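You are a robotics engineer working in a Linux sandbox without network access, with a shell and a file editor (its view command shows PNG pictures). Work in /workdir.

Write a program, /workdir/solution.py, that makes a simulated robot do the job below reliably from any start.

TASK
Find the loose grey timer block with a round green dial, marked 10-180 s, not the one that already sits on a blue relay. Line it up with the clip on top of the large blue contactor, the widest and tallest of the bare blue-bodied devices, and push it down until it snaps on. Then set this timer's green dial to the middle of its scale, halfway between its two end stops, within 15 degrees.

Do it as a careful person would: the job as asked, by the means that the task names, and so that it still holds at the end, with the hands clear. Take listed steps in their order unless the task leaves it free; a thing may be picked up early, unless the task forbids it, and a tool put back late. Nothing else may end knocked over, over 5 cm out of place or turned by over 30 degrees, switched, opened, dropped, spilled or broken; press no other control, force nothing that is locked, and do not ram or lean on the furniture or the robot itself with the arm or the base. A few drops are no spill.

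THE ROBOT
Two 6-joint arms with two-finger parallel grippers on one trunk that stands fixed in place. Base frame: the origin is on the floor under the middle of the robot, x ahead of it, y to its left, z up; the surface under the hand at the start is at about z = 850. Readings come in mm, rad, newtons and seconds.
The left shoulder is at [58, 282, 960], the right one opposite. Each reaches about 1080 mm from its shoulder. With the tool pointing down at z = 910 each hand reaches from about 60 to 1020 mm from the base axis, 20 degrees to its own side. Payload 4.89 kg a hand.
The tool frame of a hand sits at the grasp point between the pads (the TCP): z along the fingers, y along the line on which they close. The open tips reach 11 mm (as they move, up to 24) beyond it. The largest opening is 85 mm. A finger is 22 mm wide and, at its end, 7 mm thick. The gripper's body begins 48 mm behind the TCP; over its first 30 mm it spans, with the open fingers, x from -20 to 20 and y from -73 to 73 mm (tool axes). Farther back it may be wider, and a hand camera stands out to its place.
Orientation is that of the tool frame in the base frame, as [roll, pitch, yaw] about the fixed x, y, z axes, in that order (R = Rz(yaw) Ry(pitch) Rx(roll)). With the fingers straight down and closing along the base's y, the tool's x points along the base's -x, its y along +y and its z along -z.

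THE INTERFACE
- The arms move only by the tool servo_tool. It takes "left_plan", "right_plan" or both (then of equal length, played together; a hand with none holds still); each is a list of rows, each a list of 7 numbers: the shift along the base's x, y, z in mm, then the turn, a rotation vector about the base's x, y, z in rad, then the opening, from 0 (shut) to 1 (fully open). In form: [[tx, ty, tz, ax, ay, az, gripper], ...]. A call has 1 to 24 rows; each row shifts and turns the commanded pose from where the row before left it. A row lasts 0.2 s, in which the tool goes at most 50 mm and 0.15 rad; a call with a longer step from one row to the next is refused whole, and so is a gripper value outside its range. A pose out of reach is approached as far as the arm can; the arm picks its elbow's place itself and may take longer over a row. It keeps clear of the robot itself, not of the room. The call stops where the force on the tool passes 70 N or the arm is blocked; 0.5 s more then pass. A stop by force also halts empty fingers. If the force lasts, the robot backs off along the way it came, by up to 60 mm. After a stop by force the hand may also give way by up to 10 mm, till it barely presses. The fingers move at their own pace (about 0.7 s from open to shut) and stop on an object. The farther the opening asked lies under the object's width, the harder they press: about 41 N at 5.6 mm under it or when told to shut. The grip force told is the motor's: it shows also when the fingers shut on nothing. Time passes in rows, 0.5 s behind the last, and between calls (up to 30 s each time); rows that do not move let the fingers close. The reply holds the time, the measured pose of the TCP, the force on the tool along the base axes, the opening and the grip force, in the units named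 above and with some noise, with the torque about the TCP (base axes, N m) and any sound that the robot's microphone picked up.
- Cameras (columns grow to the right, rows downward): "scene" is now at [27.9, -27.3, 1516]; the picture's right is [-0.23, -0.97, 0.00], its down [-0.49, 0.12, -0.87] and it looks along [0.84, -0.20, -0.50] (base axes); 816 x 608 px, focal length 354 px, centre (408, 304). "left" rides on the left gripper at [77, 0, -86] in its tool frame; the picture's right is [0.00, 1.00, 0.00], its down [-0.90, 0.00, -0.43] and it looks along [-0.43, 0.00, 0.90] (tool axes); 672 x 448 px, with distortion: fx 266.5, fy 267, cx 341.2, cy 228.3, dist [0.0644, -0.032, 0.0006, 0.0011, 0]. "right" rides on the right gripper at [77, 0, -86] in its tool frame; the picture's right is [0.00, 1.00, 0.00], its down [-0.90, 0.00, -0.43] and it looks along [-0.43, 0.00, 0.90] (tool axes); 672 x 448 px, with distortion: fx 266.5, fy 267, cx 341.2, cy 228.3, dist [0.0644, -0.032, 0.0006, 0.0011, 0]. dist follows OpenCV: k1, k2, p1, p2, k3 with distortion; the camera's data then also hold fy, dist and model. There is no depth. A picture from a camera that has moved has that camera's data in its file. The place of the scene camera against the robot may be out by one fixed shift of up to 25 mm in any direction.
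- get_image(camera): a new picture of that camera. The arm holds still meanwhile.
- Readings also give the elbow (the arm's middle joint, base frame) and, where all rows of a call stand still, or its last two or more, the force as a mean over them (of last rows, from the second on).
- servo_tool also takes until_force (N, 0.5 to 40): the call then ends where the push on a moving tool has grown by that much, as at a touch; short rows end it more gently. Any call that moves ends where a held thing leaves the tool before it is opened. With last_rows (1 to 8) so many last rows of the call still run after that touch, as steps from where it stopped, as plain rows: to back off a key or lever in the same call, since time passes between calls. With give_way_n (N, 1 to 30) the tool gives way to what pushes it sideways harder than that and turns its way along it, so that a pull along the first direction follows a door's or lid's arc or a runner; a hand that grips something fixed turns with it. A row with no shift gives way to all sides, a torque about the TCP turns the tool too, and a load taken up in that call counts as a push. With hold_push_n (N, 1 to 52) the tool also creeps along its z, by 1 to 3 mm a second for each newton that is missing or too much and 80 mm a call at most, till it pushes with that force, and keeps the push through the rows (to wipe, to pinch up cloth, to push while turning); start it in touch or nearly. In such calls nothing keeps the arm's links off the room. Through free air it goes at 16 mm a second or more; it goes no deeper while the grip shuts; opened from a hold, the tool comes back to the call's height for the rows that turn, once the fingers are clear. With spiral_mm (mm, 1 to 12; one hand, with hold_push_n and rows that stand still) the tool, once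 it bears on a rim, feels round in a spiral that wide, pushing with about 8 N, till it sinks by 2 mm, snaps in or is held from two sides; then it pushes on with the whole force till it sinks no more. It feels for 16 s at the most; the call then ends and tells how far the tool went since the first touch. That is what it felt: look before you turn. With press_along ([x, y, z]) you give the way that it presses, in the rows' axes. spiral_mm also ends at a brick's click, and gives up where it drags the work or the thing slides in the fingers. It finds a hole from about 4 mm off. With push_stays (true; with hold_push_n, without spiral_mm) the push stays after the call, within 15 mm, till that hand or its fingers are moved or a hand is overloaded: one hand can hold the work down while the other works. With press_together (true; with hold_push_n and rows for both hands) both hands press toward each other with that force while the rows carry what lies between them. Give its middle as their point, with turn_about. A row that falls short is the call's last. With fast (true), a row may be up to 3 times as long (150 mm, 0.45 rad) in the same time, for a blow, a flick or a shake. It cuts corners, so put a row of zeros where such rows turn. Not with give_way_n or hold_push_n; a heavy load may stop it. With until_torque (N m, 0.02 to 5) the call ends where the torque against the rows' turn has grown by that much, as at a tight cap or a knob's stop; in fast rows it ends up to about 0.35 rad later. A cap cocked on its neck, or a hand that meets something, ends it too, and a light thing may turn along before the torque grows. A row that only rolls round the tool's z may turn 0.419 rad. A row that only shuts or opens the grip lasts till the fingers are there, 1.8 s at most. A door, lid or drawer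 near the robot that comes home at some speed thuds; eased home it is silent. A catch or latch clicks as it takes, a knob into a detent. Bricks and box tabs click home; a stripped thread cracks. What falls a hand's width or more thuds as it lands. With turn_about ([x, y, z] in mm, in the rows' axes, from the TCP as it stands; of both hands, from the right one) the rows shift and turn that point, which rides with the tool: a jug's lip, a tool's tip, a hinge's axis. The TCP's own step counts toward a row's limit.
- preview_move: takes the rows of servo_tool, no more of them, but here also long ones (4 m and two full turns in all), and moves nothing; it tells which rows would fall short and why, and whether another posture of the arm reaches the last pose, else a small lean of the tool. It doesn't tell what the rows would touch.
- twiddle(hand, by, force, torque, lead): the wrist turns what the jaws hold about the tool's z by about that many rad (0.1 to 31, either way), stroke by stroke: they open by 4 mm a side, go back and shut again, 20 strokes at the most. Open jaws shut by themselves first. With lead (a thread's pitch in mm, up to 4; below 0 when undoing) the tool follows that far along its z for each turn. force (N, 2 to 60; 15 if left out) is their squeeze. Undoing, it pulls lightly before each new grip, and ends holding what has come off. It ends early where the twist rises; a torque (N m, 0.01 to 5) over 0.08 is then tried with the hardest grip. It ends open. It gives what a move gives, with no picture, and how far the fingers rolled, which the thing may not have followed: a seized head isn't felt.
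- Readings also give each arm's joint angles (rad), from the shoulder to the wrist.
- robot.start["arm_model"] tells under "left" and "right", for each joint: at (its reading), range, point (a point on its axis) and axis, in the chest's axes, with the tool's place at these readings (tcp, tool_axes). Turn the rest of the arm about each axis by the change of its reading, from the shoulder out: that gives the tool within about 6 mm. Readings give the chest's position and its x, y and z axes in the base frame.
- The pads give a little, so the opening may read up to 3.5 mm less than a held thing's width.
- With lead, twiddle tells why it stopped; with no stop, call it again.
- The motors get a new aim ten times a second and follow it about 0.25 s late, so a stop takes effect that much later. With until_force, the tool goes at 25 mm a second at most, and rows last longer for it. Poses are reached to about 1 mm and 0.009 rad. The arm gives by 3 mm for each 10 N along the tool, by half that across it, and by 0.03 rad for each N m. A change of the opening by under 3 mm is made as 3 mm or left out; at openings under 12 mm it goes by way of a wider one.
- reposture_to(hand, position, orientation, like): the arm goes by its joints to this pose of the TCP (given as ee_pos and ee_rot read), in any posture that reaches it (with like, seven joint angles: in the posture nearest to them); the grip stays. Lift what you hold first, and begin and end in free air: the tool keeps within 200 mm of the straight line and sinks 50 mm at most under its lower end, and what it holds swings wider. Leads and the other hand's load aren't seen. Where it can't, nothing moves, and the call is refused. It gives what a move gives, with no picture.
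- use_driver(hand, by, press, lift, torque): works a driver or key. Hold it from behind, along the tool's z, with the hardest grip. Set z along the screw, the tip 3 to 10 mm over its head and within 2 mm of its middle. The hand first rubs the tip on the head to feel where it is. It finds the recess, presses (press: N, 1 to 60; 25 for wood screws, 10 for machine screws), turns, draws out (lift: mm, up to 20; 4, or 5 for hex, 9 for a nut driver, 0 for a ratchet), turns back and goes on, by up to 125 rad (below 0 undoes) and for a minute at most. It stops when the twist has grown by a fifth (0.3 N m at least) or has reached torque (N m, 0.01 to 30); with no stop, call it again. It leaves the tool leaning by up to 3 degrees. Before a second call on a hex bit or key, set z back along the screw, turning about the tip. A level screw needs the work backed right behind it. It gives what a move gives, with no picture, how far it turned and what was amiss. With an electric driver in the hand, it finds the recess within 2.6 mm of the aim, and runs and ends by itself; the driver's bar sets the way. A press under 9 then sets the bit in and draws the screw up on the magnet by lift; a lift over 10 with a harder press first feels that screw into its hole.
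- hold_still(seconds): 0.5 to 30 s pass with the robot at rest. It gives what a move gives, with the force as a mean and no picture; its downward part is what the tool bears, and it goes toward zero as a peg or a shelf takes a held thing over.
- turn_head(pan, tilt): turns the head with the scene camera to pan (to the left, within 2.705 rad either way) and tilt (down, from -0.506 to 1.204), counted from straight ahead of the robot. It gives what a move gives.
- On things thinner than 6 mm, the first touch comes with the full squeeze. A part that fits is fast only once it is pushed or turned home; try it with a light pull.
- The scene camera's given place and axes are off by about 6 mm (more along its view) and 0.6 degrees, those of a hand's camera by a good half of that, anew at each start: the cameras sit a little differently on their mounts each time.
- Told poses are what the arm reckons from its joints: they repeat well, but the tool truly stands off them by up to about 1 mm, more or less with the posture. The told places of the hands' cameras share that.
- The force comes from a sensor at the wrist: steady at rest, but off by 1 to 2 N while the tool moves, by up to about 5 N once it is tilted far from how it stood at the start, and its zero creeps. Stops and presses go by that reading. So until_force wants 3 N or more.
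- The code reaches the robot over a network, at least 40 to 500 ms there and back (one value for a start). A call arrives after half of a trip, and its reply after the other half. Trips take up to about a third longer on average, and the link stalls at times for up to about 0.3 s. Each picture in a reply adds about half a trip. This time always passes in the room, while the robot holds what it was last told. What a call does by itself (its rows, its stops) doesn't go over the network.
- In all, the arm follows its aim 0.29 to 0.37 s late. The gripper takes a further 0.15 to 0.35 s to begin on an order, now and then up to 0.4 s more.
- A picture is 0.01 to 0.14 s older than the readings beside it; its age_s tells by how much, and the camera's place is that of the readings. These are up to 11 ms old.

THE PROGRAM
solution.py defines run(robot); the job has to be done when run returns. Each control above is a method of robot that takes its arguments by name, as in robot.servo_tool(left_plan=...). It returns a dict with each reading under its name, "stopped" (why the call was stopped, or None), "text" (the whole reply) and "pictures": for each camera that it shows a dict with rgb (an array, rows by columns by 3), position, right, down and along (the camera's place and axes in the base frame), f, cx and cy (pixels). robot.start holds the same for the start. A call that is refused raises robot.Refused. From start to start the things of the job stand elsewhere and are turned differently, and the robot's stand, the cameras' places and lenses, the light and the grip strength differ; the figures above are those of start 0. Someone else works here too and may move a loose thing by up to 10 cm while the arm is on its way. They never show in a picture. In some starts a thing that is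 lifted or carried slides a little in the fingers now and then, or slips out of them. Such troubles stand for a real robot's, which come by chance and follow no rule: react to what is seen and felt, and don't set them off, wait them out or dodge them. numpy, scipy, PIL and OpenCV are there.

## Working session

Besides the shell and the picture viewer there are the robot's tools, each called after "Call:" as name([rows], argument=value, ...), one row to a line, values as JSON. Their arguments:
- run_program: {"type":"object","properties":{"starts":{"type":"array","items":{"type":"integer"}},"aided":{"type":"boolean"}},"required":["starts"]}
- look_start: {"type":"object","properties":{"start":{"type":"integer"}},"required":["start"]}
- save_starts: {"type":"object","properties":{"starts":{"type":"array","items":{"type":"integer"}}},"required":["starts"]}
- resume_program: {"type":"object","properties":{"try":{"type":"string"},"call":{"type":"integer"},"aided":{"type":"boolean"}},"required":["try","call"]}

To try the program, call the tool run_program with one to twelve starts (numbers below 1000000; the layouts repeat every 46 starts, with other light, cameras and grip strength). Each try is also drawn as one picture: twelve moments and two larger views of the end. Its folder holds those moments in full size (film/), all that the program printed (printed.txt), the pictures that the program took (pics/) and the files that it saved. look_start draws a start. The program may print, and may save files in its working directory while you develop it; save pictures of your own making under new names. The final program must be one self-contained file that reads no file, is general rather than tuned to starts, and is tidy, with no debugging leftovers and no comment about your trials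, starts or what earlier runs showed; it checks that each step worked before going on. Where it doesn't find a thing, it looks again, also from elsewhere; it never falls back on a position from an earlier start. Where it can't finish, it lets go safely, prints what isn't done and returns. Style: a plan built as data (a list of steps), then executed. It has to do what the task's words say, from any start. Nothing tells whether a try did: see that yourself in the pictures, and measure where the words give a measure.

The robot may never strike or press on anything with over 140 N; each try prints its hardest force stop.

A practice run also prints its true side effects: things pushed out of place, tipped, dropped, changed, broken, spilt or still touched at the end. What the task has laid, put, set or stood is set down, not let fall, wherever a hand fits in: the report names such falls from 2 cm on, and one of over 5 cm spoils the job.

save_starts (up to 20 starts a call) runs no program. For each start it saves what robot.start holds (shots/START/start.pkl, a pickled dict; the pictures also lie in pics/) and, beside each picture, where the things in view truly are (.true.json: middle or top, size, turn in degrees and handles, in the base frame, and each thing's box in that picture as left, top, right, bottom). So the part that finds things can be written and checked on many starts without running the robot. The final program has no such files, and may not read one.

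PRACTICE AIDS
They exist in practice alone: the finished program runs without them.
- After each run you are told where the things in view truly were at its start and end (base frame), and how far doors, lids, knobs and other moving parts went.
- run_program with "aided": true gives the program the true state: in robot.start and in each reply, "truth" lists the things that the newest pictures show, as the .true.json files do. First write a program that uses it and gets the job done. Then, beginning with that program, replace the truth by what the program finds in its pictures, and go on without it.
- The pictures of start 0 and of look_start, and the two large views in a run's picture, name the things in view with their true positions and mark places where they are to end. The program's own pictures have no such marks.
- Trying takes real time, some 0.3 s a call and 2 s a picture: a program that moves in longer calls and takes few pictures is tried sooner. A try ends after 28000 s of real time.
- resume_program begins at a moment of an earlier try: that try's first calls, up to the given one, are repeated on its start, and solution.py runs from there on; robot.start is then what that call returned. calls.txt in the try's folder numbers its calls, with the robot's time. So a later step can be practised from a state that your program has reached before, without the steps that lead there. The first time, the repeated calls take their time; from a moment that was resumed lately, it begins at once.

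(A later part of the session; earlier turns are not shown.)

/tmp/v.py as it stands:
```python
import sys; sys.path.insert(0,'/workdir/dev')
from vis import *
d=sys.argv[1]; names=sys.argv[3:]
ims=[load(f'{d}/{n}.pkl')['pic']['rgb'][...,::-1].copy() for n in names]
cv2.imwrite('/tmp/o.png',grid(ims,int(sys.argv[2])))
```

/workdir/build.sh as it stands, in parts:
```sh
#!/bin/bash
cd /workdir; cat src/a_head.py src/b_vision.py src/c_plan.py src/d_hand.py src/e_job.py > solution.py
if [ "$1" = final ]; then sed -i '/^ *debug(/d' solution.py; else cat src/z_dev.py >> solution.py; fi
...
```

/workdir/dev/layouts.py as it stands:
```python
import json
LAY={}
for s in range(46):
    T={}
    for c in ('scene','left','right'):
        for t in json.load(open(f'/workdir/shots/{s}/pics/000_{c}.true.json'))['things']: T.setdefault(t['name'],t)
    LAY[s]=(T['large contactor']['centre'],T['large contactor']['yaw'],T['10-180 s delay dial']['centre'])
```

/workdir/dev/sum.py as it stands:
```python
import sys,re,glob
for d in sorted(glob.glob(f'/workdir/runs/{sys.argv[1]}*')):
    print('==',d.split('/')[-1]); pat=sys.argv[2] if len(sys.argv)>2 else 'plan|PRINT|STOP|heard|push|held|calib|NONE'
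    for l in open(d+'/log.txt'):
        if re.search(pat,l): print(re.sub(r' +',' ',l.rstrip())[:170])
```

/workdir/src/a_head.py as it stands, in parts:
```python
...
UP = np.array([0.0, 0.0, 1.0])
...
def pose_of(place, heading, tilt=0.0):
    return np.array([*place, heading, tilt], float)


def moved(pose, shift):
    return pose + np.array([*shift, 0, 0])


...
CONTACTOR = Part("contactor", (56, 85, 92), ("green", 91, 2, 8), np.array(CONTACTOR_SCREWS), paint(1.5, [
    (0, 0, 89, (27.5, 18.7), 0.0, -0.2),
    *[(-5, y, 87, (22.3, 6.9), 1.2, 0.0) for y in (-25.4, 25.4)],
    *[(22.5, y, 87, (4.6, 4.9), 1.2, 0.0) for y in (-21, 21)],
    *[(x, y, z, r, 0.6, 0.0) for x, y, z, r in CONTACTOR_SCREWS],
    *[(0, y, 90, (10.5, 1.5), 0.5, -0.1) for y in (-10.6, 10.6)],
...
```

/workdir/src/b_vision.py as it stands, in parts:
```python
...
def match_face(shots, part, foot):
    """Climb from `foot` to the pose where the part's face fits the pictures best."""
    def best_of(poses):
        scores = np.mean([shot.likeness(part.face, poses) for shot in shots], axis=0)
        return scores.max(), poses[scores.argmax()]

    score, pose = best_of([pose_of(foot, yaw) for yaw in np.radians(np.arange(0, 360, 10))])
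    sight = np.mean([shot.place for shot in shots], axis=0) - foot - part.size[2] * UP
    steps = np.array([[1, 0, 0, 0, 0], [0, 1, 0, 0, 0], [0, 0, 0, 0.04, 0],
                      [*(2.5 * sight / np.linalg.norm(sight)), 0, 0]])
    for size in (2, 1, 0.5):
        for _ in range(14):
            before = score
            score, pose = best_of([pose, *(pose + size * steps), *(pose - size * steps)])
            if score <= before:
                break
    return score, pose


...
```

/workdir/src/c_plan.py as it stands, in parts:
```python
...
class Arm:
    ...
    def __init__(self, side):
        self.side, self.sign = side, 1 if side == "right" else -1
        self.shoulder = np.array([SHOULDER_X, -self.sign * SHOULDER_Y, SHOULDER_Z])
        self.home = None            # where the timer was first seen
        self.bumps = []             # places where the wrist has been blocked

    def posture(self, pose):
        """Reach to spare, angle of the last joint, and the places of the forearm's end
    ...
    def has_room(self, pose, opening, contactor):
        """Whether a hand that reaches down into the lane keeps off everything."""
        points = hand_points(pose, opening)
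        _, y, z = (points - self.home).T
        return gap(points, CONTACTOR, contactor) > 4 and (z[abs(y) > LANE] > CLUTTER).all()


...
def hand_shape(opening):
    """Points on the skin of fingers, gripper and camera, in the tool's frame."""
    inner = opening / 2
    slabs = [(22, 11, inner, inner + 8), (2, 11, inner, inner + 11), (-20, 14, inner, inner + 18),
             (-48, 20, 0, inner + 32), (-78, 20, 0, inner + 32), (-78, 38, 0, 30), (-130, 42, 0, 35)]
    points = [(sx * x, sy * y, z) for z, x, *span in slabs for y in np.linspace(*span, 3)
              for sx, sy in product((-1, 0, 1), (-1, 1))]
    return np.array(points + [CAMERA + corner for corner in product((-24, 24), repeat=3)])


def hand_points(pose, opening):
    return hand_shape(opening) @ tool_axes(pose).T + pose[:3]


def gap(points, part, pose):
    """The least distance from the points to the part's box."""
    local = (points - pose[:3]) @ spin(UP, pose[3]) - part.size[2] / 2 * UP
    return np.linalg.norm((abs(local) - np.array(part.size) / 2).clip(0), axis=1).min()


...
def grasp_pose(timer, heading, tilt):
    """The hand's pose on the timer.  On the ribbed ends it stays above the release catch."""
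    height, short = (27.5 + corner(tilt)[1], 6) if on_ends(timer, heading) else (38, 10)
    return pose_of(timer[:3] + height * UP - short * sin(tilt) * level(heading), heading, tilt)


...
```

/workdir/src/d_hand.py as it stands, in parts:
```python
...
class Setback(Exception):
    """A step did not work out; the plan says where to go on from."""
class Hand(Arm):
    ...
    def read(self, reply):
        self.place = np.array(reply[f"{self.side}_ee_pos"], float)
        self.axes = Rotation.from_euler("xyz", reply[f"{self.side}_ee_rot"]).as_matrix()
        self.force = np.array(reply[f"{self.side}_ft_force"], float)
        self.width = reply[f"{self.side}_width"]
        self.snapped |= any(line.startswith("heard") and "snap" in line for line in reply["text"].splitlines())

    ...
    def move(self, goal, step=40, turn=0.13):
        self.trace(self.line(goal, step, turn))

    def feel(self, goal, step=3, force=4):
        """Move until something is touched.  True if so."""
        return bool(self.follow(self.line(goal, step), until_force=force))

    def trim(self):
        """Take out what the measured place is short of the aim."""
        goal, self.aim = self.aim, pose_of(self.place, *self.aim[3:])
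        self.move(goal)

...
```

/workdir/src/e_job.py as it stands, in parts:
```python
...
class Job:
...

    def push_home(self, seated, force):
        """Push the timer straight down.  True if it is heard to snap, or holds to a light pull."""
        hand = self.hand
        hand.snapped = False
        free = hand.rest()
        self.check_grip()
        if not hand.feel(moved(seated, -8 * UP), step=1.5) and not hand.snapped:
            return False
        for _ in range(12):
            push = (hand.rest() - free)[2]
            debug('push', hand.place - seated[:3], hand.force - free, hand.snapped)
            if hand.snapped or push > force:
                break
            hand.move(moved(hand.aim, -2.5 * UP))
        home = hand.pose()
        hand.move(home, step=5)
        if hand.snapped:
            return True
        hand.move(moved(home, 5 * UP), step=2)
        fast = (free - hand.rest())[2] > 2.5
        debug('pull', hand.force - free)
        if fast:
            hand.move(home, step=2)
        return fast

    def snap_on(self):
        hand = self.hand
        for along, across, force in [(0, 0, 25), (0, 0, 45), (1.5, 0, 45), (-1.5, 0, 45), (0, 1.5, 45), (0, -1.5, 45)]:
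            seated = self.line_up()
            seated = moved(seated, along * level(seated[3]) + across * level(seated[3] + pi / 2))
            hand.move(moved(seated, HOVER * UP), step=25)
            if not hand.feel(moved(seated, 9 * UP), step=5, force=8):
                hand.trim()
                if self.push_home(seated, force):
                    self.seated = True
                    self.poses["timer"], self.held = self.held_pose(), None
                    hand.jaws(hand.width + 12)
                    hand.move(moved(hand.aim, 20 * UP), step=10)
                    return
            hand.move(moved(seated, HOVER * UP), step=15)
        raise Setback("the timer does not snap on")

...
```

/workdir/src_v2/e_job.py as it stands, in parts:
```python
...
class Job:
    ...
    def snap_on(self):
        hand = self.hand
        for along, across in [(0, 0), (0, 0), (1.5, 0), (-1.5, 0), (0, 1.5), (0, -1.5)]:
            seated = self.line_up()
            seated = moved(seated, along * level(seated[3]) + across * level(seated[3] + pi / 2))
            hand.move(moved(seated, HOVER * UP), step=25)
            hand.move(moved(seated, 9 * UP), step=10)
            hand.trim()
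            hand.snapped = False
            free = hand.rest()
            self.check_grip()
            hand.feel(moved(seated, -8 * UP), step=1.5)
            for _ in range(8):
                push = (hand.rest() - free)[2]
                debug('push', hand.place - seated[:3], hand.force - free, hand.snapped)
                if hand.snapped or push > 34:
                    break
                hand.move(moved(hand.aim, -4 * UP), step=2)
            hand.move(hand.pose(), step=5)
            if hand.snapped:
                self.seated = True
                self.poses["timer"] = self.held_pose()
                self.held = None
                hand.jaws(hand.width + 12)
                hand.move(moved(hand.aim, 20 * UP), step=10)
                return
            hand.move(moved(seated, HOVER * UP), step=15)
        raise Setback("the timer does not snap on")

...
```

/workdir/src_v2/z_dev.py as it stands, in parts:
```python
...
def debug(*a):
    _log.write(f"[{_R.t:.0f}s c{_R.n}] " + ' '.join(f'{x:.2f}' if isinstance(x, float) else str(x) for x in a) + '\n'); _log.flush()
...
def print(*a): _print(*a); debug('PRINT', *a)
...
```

Call:
run_program(starts=[15,20,44], aided=true)

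```text
start 15: the program ran to its end; ended at 201 s after 137 calls; force stops 0; side effects: none; picture: runs/019_start15/film.png
truly, at the start (base frame, mm): large contactor middle [1016.0, 16.0, 896.0], turned -92.0 degrees; 10-180 s delay dial middle [880.0, -20.0, 903.0], turned to -90.0 degrees (shut -135.0, open 135.0); green box middle [860.0, -300.0, 888.0], turned -90.0 degrees; red box middle [855.0, -525.0, 888.0], turned -90.0 degrees; terminal screwdriver middle [865.0, -165.0, 865.0], turned -2.0 degrees; level timer mode dial middle [799.0, 239.0, 915.0], turned to -0.0 degrees (shut -135.0, open 135.0); level timer range dial middle [812.0, 239.0, 915.0], turned to -0.0 degrees (shut -135.0, open 135.0); level timer time dial middle [825.0, 240.0, 917.0], turned to -0.0 degrees (shut -135.0, open 135.0); phase monitor middle [823.0, 213.0, 890.0], turned -90.0 degrees; level timer middle [815.0, 236.0, 882.0], turned -88.0 degrees; time relay middle [823.0, 192.0, 890.0], turned -90.0 degrees; contactor test plunger middle [820.0, -684.0, 935.0], slid to -0.0 (shut 0.0, open 4.0); time relay middle [824.0, 169.0, 890.0], turned -90.0 degrees; float switch middle [810.0, 293.0, 871.0], turned -112.0 degrees; float middle [805.0, 296.0, 865.0], slid to 5.0 (shut 0.0, open 8.0); float switch lead middle [844.0, 265.0, 899.0]
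truly, at the end (base frame, mm): large contactor middle [1016.0, 18.0, 896.0], turned -93.0 degrees; 10-180 s delay dial middle [1018.0, 18.0, 993.0], turned to -1.5 degrees (shut -135.0, open 135.0); pneumatic timer middle [1018.0, 18.0, 965.0], turned -93.0 degrees; timer release catch middle [997.0, 19.0, 959.0], turned to -0.0 degrees (shut 0.0, open 16.0); power relay middle [1075.0, 82.0, 863.0], turned -92.0 degrees; latching relay middle [1063.0, 134.0, 861.0], turned -87.0 degrees; dimmer module middle [1133.0, 89.0, 862.0], turned -94.0 degrees; motor starter middle [869.0, 134.0, 887.0], turned -89.0 degrees; control relay middle [962.0, 219.0, 889.0], turned -89.0 degrees; solid-state relay middle [1105.0, 180.0, 861.0], turned -89.0 degrees; sealed relay middle [1158.0, 139.0, 860.0], turned -75.0 degrees; four-pole contactor middle [1071.0, 232.0, 896.0], turned -90.0 degrees; power module middle [1208.0, 91.0, 860.0], turned -80.0 degrees; time relay middle [824.0, 169.0, 890.0], turned -90.0 degrees; time relay middle [823.0, 192.0, 890.0], turned -90.0 degrees; control relay middle [962.0, 272.0, 889.0], turned 91.0 degrees
truly, parts that move: 10-180 s delay dial turns from -135 (shut) to 135 (open) degrees: -90 at the start, -90 to -1.5 on the way, -1.5 at the end; level timer mode dial turns from -135 (shut) to 135 (open) degrees: -0 at the start, -0 to -0 on the way, -0 at the end; level timer range dial turns from -135 (shut) to 135 (open) degrees: -0 at the start, -0 to -0 on the way, -0 at the end; level timer time dial turns from -135 (shut) to 135 (open) degrees: -0 at the start, -0 to -0 on the way, -0 at the end; contactor test plunger slides from 0 (shut) to 4 (open) mm: -0 at the start, -0 to -0 on the way, -0 at the end; float slides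 from 0 (shut) to 8 (open) mm: 5 at the start, 5 to 5 on the way, 5 at the end; contact block catch turns from 0 (shut) to 16 (open) degrees: -0 at the start, -0 to -0 on the way, -0 at the end; timer release catch turns from 0 (shut) to 16 (open) degrees: -0 at the start, -0 to -0 on the way, -0 at the end
The timer is on the contactor and its dial is at mid-scale.

start 20: the program ran to its end; ended at 170 s after 114 calls; force stops 0; side effects: none; picture: runs/019_start20/film.png
truly, at the start (base frame, mm): large contactor middle [966.0, -132.0, 896.0], turned 93.0 degrees; 10-180 s delay dial middle [880.0, -120.0, 903.0], turned to -90.0 degrees (shut -135.0, open 135.0); green box middle [860.0, -400.0, 888.0], turned -90.0 degrees; level timer mode dial middle [799.0, 139.0, 915.0], turned to -0.0 degrees (shut -135.0, open 135.0); terminal screwdriver middle [865.0, -265.0, 865.0], turned -2.0 degrees; level timer range dial middle [812.0, 139.0, 915.0], turned to -0.0 degrees (shut -135.0, open 135.0); level timer time dial middle [825.0, 140.0, 917.0], turned to -0.0 degrees (shut -135.0, open 135.0); red box middle [855.0, -625.0, 888.0], turned -90.0 degrees; phase monitor middle [823.0, 113.0, 890.0], turned -90.0 degrees; time relay middle [823.0, 92.0, 890.0], turned -90.0 degrees; level timer middle [815.0, 136.0, 882.0], turned -88.0 degrees; time relay middle [824.0, 69.0, 890.0], turned -90.0 degrees; float switch middle [810.0, 193.0, 871.0], turned -112.0 degrees; push-button contact block middle [798.0, 21.0, 863.0], turned -87.0 degrees; float middle [805.0, 196.0, 865.0], slid to 5.0 (shut 0.0, open 8.0); float switch lead middle [844.0, 165.0, 899.0]
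truly, at the end (base frame, mm): large contactor middle [991.0, -55.0, 896.0], turned 93.0 degrees; 10-180 s delay dial middle [989.0, -55.0, 993.0], turned to 1.1 degrees (shut -135.0, open 135.0); pneumatic timer middle [989.0, -55.0, 965.0], turned -87.0 degrees; timer release catch middle [968.0, -56.0, 959.0], turned to -0.0 degrees (shut 0.0, open 16.0); starter start button middle [870.0, 20.0, 926.0], slid to 0.0 (shut 0.0, open 4.0); starter stop button middle [869.0, 36.0, 922.0], slid to 4.0 (shut 0.0, open 4.0); current dial middle [869.0, 50.0, 926.0], turned to 0.0 degrees (shut -135.0, open 135.0); power relay middle [1075.0, -18.0, 863.0], turned -92.0 degrees; contact carrier middle [964.0, 119.0, 924.0], slid to -0.0 (shut 0.0, open 4.0); latching relay middle [1063.0, 34.0, 861.0], turned -87.0 degrees; motor starter middle [869.0, 34.0, 887.0], turned -89.0 degrees; control relay middle [962.0, 119.0, 889.0], turned -89.0 degrees; contactor test plunger middle [1070.0, 138.0, 938.0], slid to -0.0 (shut 0.0, open 4.0); dimmer module middle [1133.0, -11.0, 862.0], turned -94.0 degrees; time relay range dial middle [836.0, 98.0, 931.0], turned to 0.0 degrees (shut -135.0, open 135.0); time relay middle [824.0, 69.0, 890.0], turned -90.0 degrees
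truly, parts that move: 10-180 s delay dial turns from -135 (shut) to 135 (open) degrees: -90 at the start, -90 to 1.1 on the way, 1.1 at the end; level timer mode dial turns from -135 (shut) to 135 (open) degrees: -0 at the start, -0 to -0 on the way, -0 at the end; level timer range dial turns from -135 (shut) to 135 (open) degrees: -0 at the start, -0 to -0 on the way, -0 at the end; level timer time dial turns from -135 (shut) to 135 (open) degrees: -0 at the start, -0 to -0 on the way, -0 at the end; float slides from 0 (shut) to 8 (open) mm: 5 at the start, 5 to 5 on the way, 5 at the end; timer release catch turns from 0 (shut) to 16 (open) degrees: -0 at the start, -0 to -0 on the way, -0 at the end; contactor test plunger slides from 0 (shut) to 4 (open) mm: -0 at the start, -0 to -0 on the way, -0 at the end; contactor tester probe lid turns from 0 (shut) to 130 (open) degrees: -0 at the start, -0 to -0 on the way, -0 at the end
The timer is on the contactor and its dial is at mid-scale.

start 44: the program ran to its end; ended at 231 s after 147 calls; force stops 0; side effects: none; picture: runs/019_start44/film.png
truly, at the start (base frame, mm): large contactor middle [967.0, -70.0, 896.0], turned -160.0 degrees; 10-180 s delay dial middle [880.0, -70.0, 903.0], turned to -90.0 degrees (shut -135.0, open 135.0); level timer mode dial middle [799.0, 188.0, 915.0], turned to -0.0 degrees (shut -135.0, open 135.0); level timer range dial middle [812.0, 189.0, 915.0], turned to -0.0 degrees (shut -135.0, open 135.0); level timer time dial middle [825.0, 189.0, 917.0], turned to -0.0 degrees (shut -135.0, open 135.0); level timer middle [815.0, 186.0, 882.0], turned -88.0 degrees; float switch middle [810.0, 243.0, 871.0], turned -112.0 degrees; phase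 monitor middle [823.0, 163.0, 890.0], turned -90.0 degrees; float middle [805.0, 246.0, 865.0], slid to 5.0 (shut 0.0, open 8.0); float switch lead middle [844.0, 215.0, 899.0]; contact block plunger middle [798.0, 333.0, 887.0], slid to -0.0 (shut 0.0, open 3.0); time relay middle [823.0, 142.0, 890.0], turned -90.0 degrees; time relay middle [824.0, 119.0, 890.0], turned -90.0 degrees; auxiliary contact block middle [798.0, 346.0, 869.0], turned -91.0 degrees; label flap middle [863.0, 307.0, 912.0], turned to -0.0 degrees (shut 0.0, open 100.0); contact block catch middle [778.0, 347.0, 858.0], turned to -0.0 degrees (shut 0.0, open 16.0)
truly, at the end (base frame, mm): large contactor middle [968.0, -69.0, 896.0], turned -151.0 degrees; 10-180 s delay dial middle [969.0, -70.0, 993.0], turned to -1.1 degrees (shut -135.0, open 135.0); pneumatic timer middle [969.0, -70.0, 965.0], turned -151.0 degrees; timer release catch middle [959.0, -52.0, 959.0], turned to -0.0 degrees (shut 0.0, open 16.0); contact carrier middle [969.0, -70.0, 938.0], slid to -0.0 (shut 0.0, open 4.0); starter start button middle [870.0, 70.0, 926.0], slid to 0.0 (shut 0.0, open 4.0); starter stop button middle [869.0, 86.0, 922.0], slid to 4.0 (shut 0.0, open 4.0); current dial middle [869.0, 100.0, 926.0], turned to 0.0 degrees (shut -135.0, open 135.0); power relay middle [1075.0, 32.0, 863.0], turned -92.0 degrees; motor starter middle [869.0, 84.0, 887.0], turned -89.0 degrees; latching relay middle [1063.0, 84.0, 861.0], turned -87.0 degrees; terminal screwdriver middle [865.0, -215.0, 865.0], turned -2.0 degrees; time relay range dial middle [837.0, 124.0, 931.0], turned to 0.0 degrees (shut -135.0, open 135.0); time relay time dial middle [828.0, 124.0, 931.0], turned to 0.0 degrees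 (shut -135.0, open 135.0); contact carrier middle [964.0, 168.0, 924.0], slid to -0.0 (shut 0.0, open 4.0); dimmer module middle [1133.0, 39.0, 862.0], turned -94.0 degrees
truly, parts that move: 10-180 s delay dial turns from -135 (shut) to 135 (open) degrees: -90 at the start, -90 to -1.1 on the way, -1.1 at the end; level timer mode dial turns from -135 (shut) to 135 (open) degrees: -0 at the start, -0 to -0 on the way, -0 at the end; level timer range dial turns from -135 (shut) to 135 (open) degrees: -0 at the start, -0 to -0 on the way, -0 at the end; level timer time dial turns from -135 (shut) to 135 (open) degrees: -0 at the start, -0 to -0 on the way, -0 at the end; float slides from 0 (shut) to 8 (open) mm: 5 at the start, 5 to 5 on the way, 5 at the end; contact block plunger slides from 0 (shut) to 3 (open) mm: -0 at the start, -0 to -0 on the way, -0 at the end; label flap turns from 0 (shut) to 100 (open) degrees: -0 at the start, -0 to -0 on the way, -0 at the end; contact block catch turns from 0 (shut) to 16 (open) degrees: -0 at the start, -0 to -0 on the way, -0 at the end
Could not pick up the timer: something is in the way of the fingers.
The timer is on the contactor and its dial is at mid-scale.
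```

```bash
cd /workdir && python3 dev/sum.py 019 'plan|PRINT|STOP|heard|push|pull|held|NONE|took'; grep -B9 -A5 "in the way" runs/019_start44/log.txt | cut -c1-170
```

```text
== 019_start15
[45s c33] plan seat left tilt 50 -0>-2
[81s c56] plan seat left tilt 50 0>-2
[94s c63] took 42.80 [-25.3 -2.2 29.7]
[98s c66] held [-25.4 -0.8 29.9] -90.48 [925.1 15.8 968.2] y-92.6 tilt 49.8>49.8
[108s c71] heard: snap
[109s c72] push [-0.4 -0.2 0.2] [ 0.3 -0.1 0.9] True
[201s c137] PRINT The timer is on the contactor and its dial is at mid-scale.
== 019_start20
[50s c33] plan seat right tilt 35 360>363
[63s c40] took 42.80 [-17.8 -1.6 35.1]
[68s c43] held [-17.3 0.2 34.8] -90.07 [919.4 -62.6 969.4] y-87.7 tilt 35.2>35.2
[78s c49] push [-0.3 0.9 6.3] [-0.4 0.5 0.7] False
[80s c51] push [-0.4 0.9 6.2] [-0.1 0.3 3.5] False
[83s c53] push [-0.7 0.8 6.2] [0.4 0.3 8. ] False
[85s c55] push [-0.6 0.7 5.8] [ 0.6 0.4 10.9] False
[88s c57] push [-0.4 0.7 5.2] [ 1.2 0.2 13.3] False
[90s c59] push [-0.2 0.7 4.8] [ 1.4 0.1 16.3] False
[92s c61] push [0.4 0.7 4.6] [ 1.9 0.3 19. ] False
[95s c63] heard: snap
[95s c63] push [-0.6 0. 2. ] [ 0.5 -0.9 18.9] True
[170s c114] PRINT The timer is on the contactor and its dial is at mid-scale.
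== 019_start44
[43s c33] plan contactor left tilt 55 290>300
[79s c55] plan seat right tilt 25 90>20
[98s c63] PRINT Could not pick up the timer: something is in the way of the fingers.
[126s c80] plan contactor left tilt 55 290>300
[153s c95] plan seat right tilt 35 90>30
[174s c104] took 49.90 [-29.2 -0.3 44.9]
[179s c107] held [-29.5 -0.4 45.2] 179.90 [ 908.7 -104.5 970.8] y-150.4 tilt 35.2>35.2
[188s c112] heard: snap
[189s c113] push [ 0.1 -0.2 0. ] [0.3 0.3 0.8] True
[231s c147] PRINT The timer is on the contactor and its dial is at mid-scale.
[34s c25]  calib right 0.22 [ 0.1 -0.8 -1.3] [-0.  -0.2  0.2] 851.32
[38s c29]  see timer [881.  -69.9 851.3] y-90.0 off 0.1
[43s c33]  see contactor [968.3 -71.6 851.3] y-160.2 off 0.7
[43s c33] done measure both from close by
[43s c33]  plan contactor left tilt 55 290>300
[79s c55]  calib left 0.23 [-2.7 -0.8 -4.1] [-0.1  0.1  0.1] 851.33
[79s c55]  plan seat right tilt 25 90>20
[84s c57] done bring them within one arm's reach
[93s c61]  see timer [879.9 -70.2 851.3] y-90.1 off 0.6
[98s c63] PRINT Could not pick up the timer: something is in the way of the fingers.
[113s c71]   truth pneum [880, -70, 875] y-90 t0 large [968, -70, 896] y-160 t0  dial -90 catch -0
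[116s c73] done find the timer and the contactor
[116s c73] done stand the timer up if it has fallen
[121s c76]  see timer [881.  -69.8 851.3] y-90.0 off 0.4
[126s c80]  see contactor [968.7 -71.  851.3] y-160.2 off 0.7
```

```bash
cd /workdir && sed -n '60,66p' runs/019_start44/calls.txt | cut -c1-330; echo; grep -A8 "took" runs/019_start20/log.txt | cut -c1-170; grep -E "calib|truth" runs/019_start20/log.txt | cut -c1-150| head; python3 /tmp/v.py runs/019_start44 1 p061
```

```text
60 92.9 s servo_tool
61 93.0 s get_image
62 94.1 s servo_tool
63 97.8 s servo_tool
64 99.1 s servo_tool
65 100.0 s servo_tool
66 101.5 s servo_tool

[63s c40]  took 42.80 [-17.8  -1.6  35.1]
[66s c41] done pick up the timer
[68s c43]   truth pneum [920, -62, 993] y-88 t0 large [991, -56, 896] y93 t0  dial -90 catch -0
[68s c43]  see contactor [989.3 -56.2 850.4] y92.8 off 0.2
[68s c43]  held [-17.3   0.2  34.8] -90.07 [919.4 -62.6 969.4] y-87.7 tilt 35.2>35.2
[78s c49] push [-0.3  0.9  6.3] [-0.4  0.5  0.7] False
[80s c51] push [-0.4  0.9  6.2] [-0.1  0.3  3.5] False
[83s c53] push [-0.7  0.8  6.2] [0.4 0.3 8. ] False
[85s c55] push [-0.6  0.7  5.8] [ 0.6  0.4 10.9] False
[10s c4]   truth pneum [880, -120, 875] y-90 t0 large [966, -132, 896] y93 t0  dial -90 catch -0
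[12s c6]   truth pneum [880, -120, 875] y-90 t0 large [966, -132, 896] y93 t0  dial -90
[18s c9]   truth pneum [880, -120, 875] y-90 t0 large [991, -56, 896] y93 t0  dial -90 catch -0
[23s c13]   truth pneum [880, -120, 875] y-90 t0 large [991, -56, 896] y93 t0  dial -90
[28s c17]   truth pneum [880, -120, 875] y-90 t0 large [991, -56, 896] y93 t0  dial -90 catch -0
[40s c25]  calib right 0.12 [ 2.5  1.5 -0.9] [ 0.2 -0.1 -0. ] 850.36
[68s c43]   truth pneum [920, -62, 993] y-88 t0 large [991, -56, 896] y93 t0  dial -90 catch -0
[99s c67]   truth pneum [989, -56, 965] y-87 t0 large [990, -56, 896] y93 t0  dial -90 catch -0
[118s c81]   truth pneum [989, -56, 965] y-87 t0 large [991, -56, 896] y93 t0  dial -58.2 catch -0
[149s c98]   truth pneum [989, -55, 965] y-87 t0 large [991, -55, 896] y93 t0  dial -8.7 catch -0
```

View /tmp/o.png

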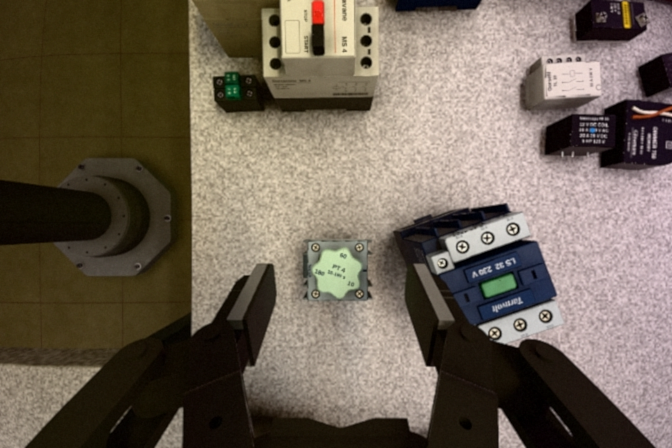

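```bash
cd /workdir && cat > /tmp/g.py <<'E'
exec(''.join(open('/workdir/src/%s.py'%n).read() for n in('a_head','b_vision','c_plan')))
t=pose_of([880,-70,851],radians(-90)); c=pose_of([968.3,-71.6,851],radians(-160))
for tilt in (15,25,35,45):
    g=grasp_pose(t,radians(90),radians(tilt)); print(tilt,round(gap(hand_points(g,62),CONTACTOR,c),1),end=' | ')
print(len(hand_shape(62)))
E
python3 /tmp/g.py; python3 - <<'E'
def sub(f,a,b):
    s=open(f).read(); assert s.count(a)==1,(f,a[:60],s.count(a)); open(f,'w').write(s.replace(a,b))
C,J='src/c_plan.py','src/e_job.py'
sub(C,'''    inner = opening / 2
    slabs = [(22, 11, inner, inner + 8), (2, 11, inner, inner + 11), (-20, 14, inner, inner + 18),
             (-48, 20, 0, inner + 32), (-78, 20, 0, inner + 32), (-78, 38, 0, 30), (-130, 42, 0, 35)]
    points = [(sx * x, sy * y, z) for z, x, *span in slabs for y in np.linspace(*span, 3)
              for sx, sy in product((-1, 0, 1), (-1, 1))]
''','''    pad, knuckle = opening / 2, 52 + opening / 4
    slabs = [(22, 11, pad, pad + 8), (2, 11, pad, pad + 11), (-20, 14, pad, pad + 18), (-34, 17, pad, pad + 27),
             (-48, 20, 0, knuckle), (-63, 20, 40, knuckle), (-78, 20, 0, knuckle), (-78, 38, 0, 30), (-130, 42, 0, 35)]
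    points = [(sx * x, sy * y, z) for z, x, *span in slabs for y in np.linspace(*span, 3)
              for sx, sy in product((-1, 0, 1), (-1, 1))]
''')
sub(C,'''        self.bumps = []             # places where the wrist has been blocked
''','''        self.bumps = []             # places where the wrist has been blocked
        self.berth = 4              # the fingers pass the contactor by this much
''')
sub(C,'gap(points, CONTACTOR, contactor) > 4 and','gap(points, CONTACTOR, contactor) > self.berth and')
D='src/d_hand.py'
sub(D,'''    def trim(self):''','''    def reach_down(self, goal):
        """Lower the open fingers; if they meet something, they keep a wider berth from then on."""
        if self.feel(goal, step=5, force=6):
            debug('met', self.place - goal[:3], self.force)
            self.berth += 3
            raise Setback("something is in the way of the fingers")

    def trim(self):''')
s=open(J).read()
import re
s,n=re.subn(r'if hand\.feel\((move\.take|grasp|take)(, step=5, force=5)?\):\n +raise Setback\("something is in the way of the fingers"\)',r'hand.reach_down(\1)',s); print(n)
open(J,'w').write(s)
sub(J,'def push_home(self, seated, force):','def push_home(self, seated):')
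sub(J,'''        for _ in range(12):
            push =''','''        for _ in range(14):
            push =''')
sub(J,'push > force:','push > 47:')
sub(J,'hand.move(moved(hand.aim, -2.5 * UP))','hand.move(moved(hand.aim, -4 * UP), step=2)')
sub(J,'for along, across, force in [(0, 0, 25), (0, 0, 45), (1.5, 0, 45), (-1.5, 0, 45), (0, 1.5, 45), (0, -1.5, 45)]:','for along, across in [(0, 0), (0, 0), (1.5, 0), (-1.5, 0), (0, 1.5), (0, -1.5)]:')
sub(J,'self.push_home(seated, force)','self.push_home(seated)')
E
python3 /tmp/g.py; ./build.sh; cat dev/t5.py
```

```text
15 6.1 | 25 5.1 | 35 5.8 | 45 8.0 | 134
3
15 0.0 | 25 0.4 | 35 1.6 | 45 4.1 | 170
1349 solution.py
import sys,time; sys.path.insert(0,'/workdir/dev')
from layouts import LAY
exec(''.join(open('/workdir/src/%s.py'%n).read() for n in('a_head','b_vision','c_plan')))
D=lambda a:round(math.degrees(wrap(a)))
def mkarms(T):
    A=[Arm('right'),Arm('left')]
    for a in A: a.home=T[:3].copy()
    return A
def sim(T,C,A=None):
    o=''; N=np.zeros(5); T=T.copy(); C=C.copy(); A=A or mkarms(T)
    for i in range(6):
        m=next_move(A,T,C,N)
        if m is None: return o+' NONE'
        P=C if m.kind=='contactor' else T
        o+=f' {"C" if m.kind=="contactor" else ""}{m.arm.side[0]}{"XY"[int(on_ends(P,m.take[3]))]}{D(m.take[4])} {D(m.take[3])}>{D(m.leave[3])}'
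        if m.kind=='seat':
            st=dial_stroke(m.arm,C[:3]+139.5*UP,pi/2,m.leave[3])
            return o+f' m{m.arm.posture(m.leave)[0]:.0f} d{st and D(st[2]-st[1])}'
        d=m.leave[3]-m.take[3]; new=m.leave[:3]+spin(UP,d)@(P[:3]-m.take[:3])
        if P is C: N+=pose_of(new-C[:3],d); o+=f'({np.linalg.norm(new-C[:3]):.0f}mm)'
        P[:3]=new; P[3]+=d; o+=','
    return o+' LOOP'
def lay(s):
    c,y,d=LAY[s]; return pose_of([d[0],d[1],850],-pi/2),pose_of([c[0],c[1],850],radians(y))
if __name__=='__main__':
  for s in map(int,sys.argv[1:] or LAY): print(f'{s}:'+sim(*lay(s)),end=' | ' if s%3<2 else '\n')
```

```bash
cd /workdir && time python3 dev/t5.py
```

```text
0: rY15 90>120, rY35 -60>-8 m28 d36 | 1: rX45 0>-13 m154 d66 | 2: rX45 0>-5 m33 d24
3: rX15 0>-105, rX35 75>73 m51 d62 | 4: rY25 90>39 m50 d64 | 5: ClX35 13>3(0mm), rX50 0>3 m134 d50
6: rX15 0>-85, lX15 -85>-84 m26 d74 | 7: rX45 0>5 m40 d24 | 8: rX58 0>8 m145 d52
9: rY50 90>31 m24 d26 | 10: CrY55 -17>-17(41mm), rX15 0>-120, rX45 60>61 m29 d40 | 11: rX25 0>-43 m43 d60
12: rX25 0>-70, rX35 110>79 m51 d68 | 13: rX45 0>-1 m35 d22 | 14: rX25 0>-1 m32 d44
15: lX50 0>-2 m27 d36 | 16: lY45 -90>-35, rY25 -35>3 m35 d42 | 17: CrY55 -18>-28(25mm), rY15 90>120, rX55 30>62 m27 d40
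18: rX15 0>-30, rX15 150>58 m57 d74 | 19: rX55 0>-7 m27 d14 | 20: CrX35 -3>-13(0mm), rX25 0>-7 m39 d44
21: lX15 0>30, rX15 30>28 m27 d68 | 22: lY35 -90>-31 m33 d50 | 23: rX50 0>-9 m32 d28
24: rY35 90>32 m28 d48 | 25: rY15 90>95, lY45 -85>-35, rY35 -35>0 m33 d32 | 26: rX35 0>-1 m43 d34
27: rX15 0>-85, rX25 95>46 m41 d64 | 28: rX15 0>-80, lX15 -80>-79 m34 d76 | 29: rY25 -90>-9 m37 d50
30: rY25 90>25 m55 d64 | 31: lY45 -90>-32 m75 d54 | 32: rX15 0>-80, rX35 100>43 m22 d46
33: rX15 0>-75, lX45 -75>-76 m22 d50 | 34: lX25 0>-5 m56 d48 | 35: rY15 90>95, lX45 5>20, rX50 20>34 m24 d30
36: rX35 0>-29 m33 d46 | 37: lY35 -90>-60 m27 d52 | 38: rX25 0>-5 m23 d40
39: rX15 0>-100, rX35 80>68 m28 d60 | 40: ClY55 -53>-63(25mm), rY15 90>120, rX35 30>27 m18 d32 | 41: rY15 -90>7 m29 d50
42: rX50 0>-34 m19 d36 | 43: CrX55 -11>-1(0mm), rX55 0>-1 m23 d12 | 44: ClX55 -70>-60(0mm), rY45 90>30 m89 d58
45: lX15 0>53 m87 d90 | 
real	0m23.011s
user	0m22.638s
sys	0m0.089s
```

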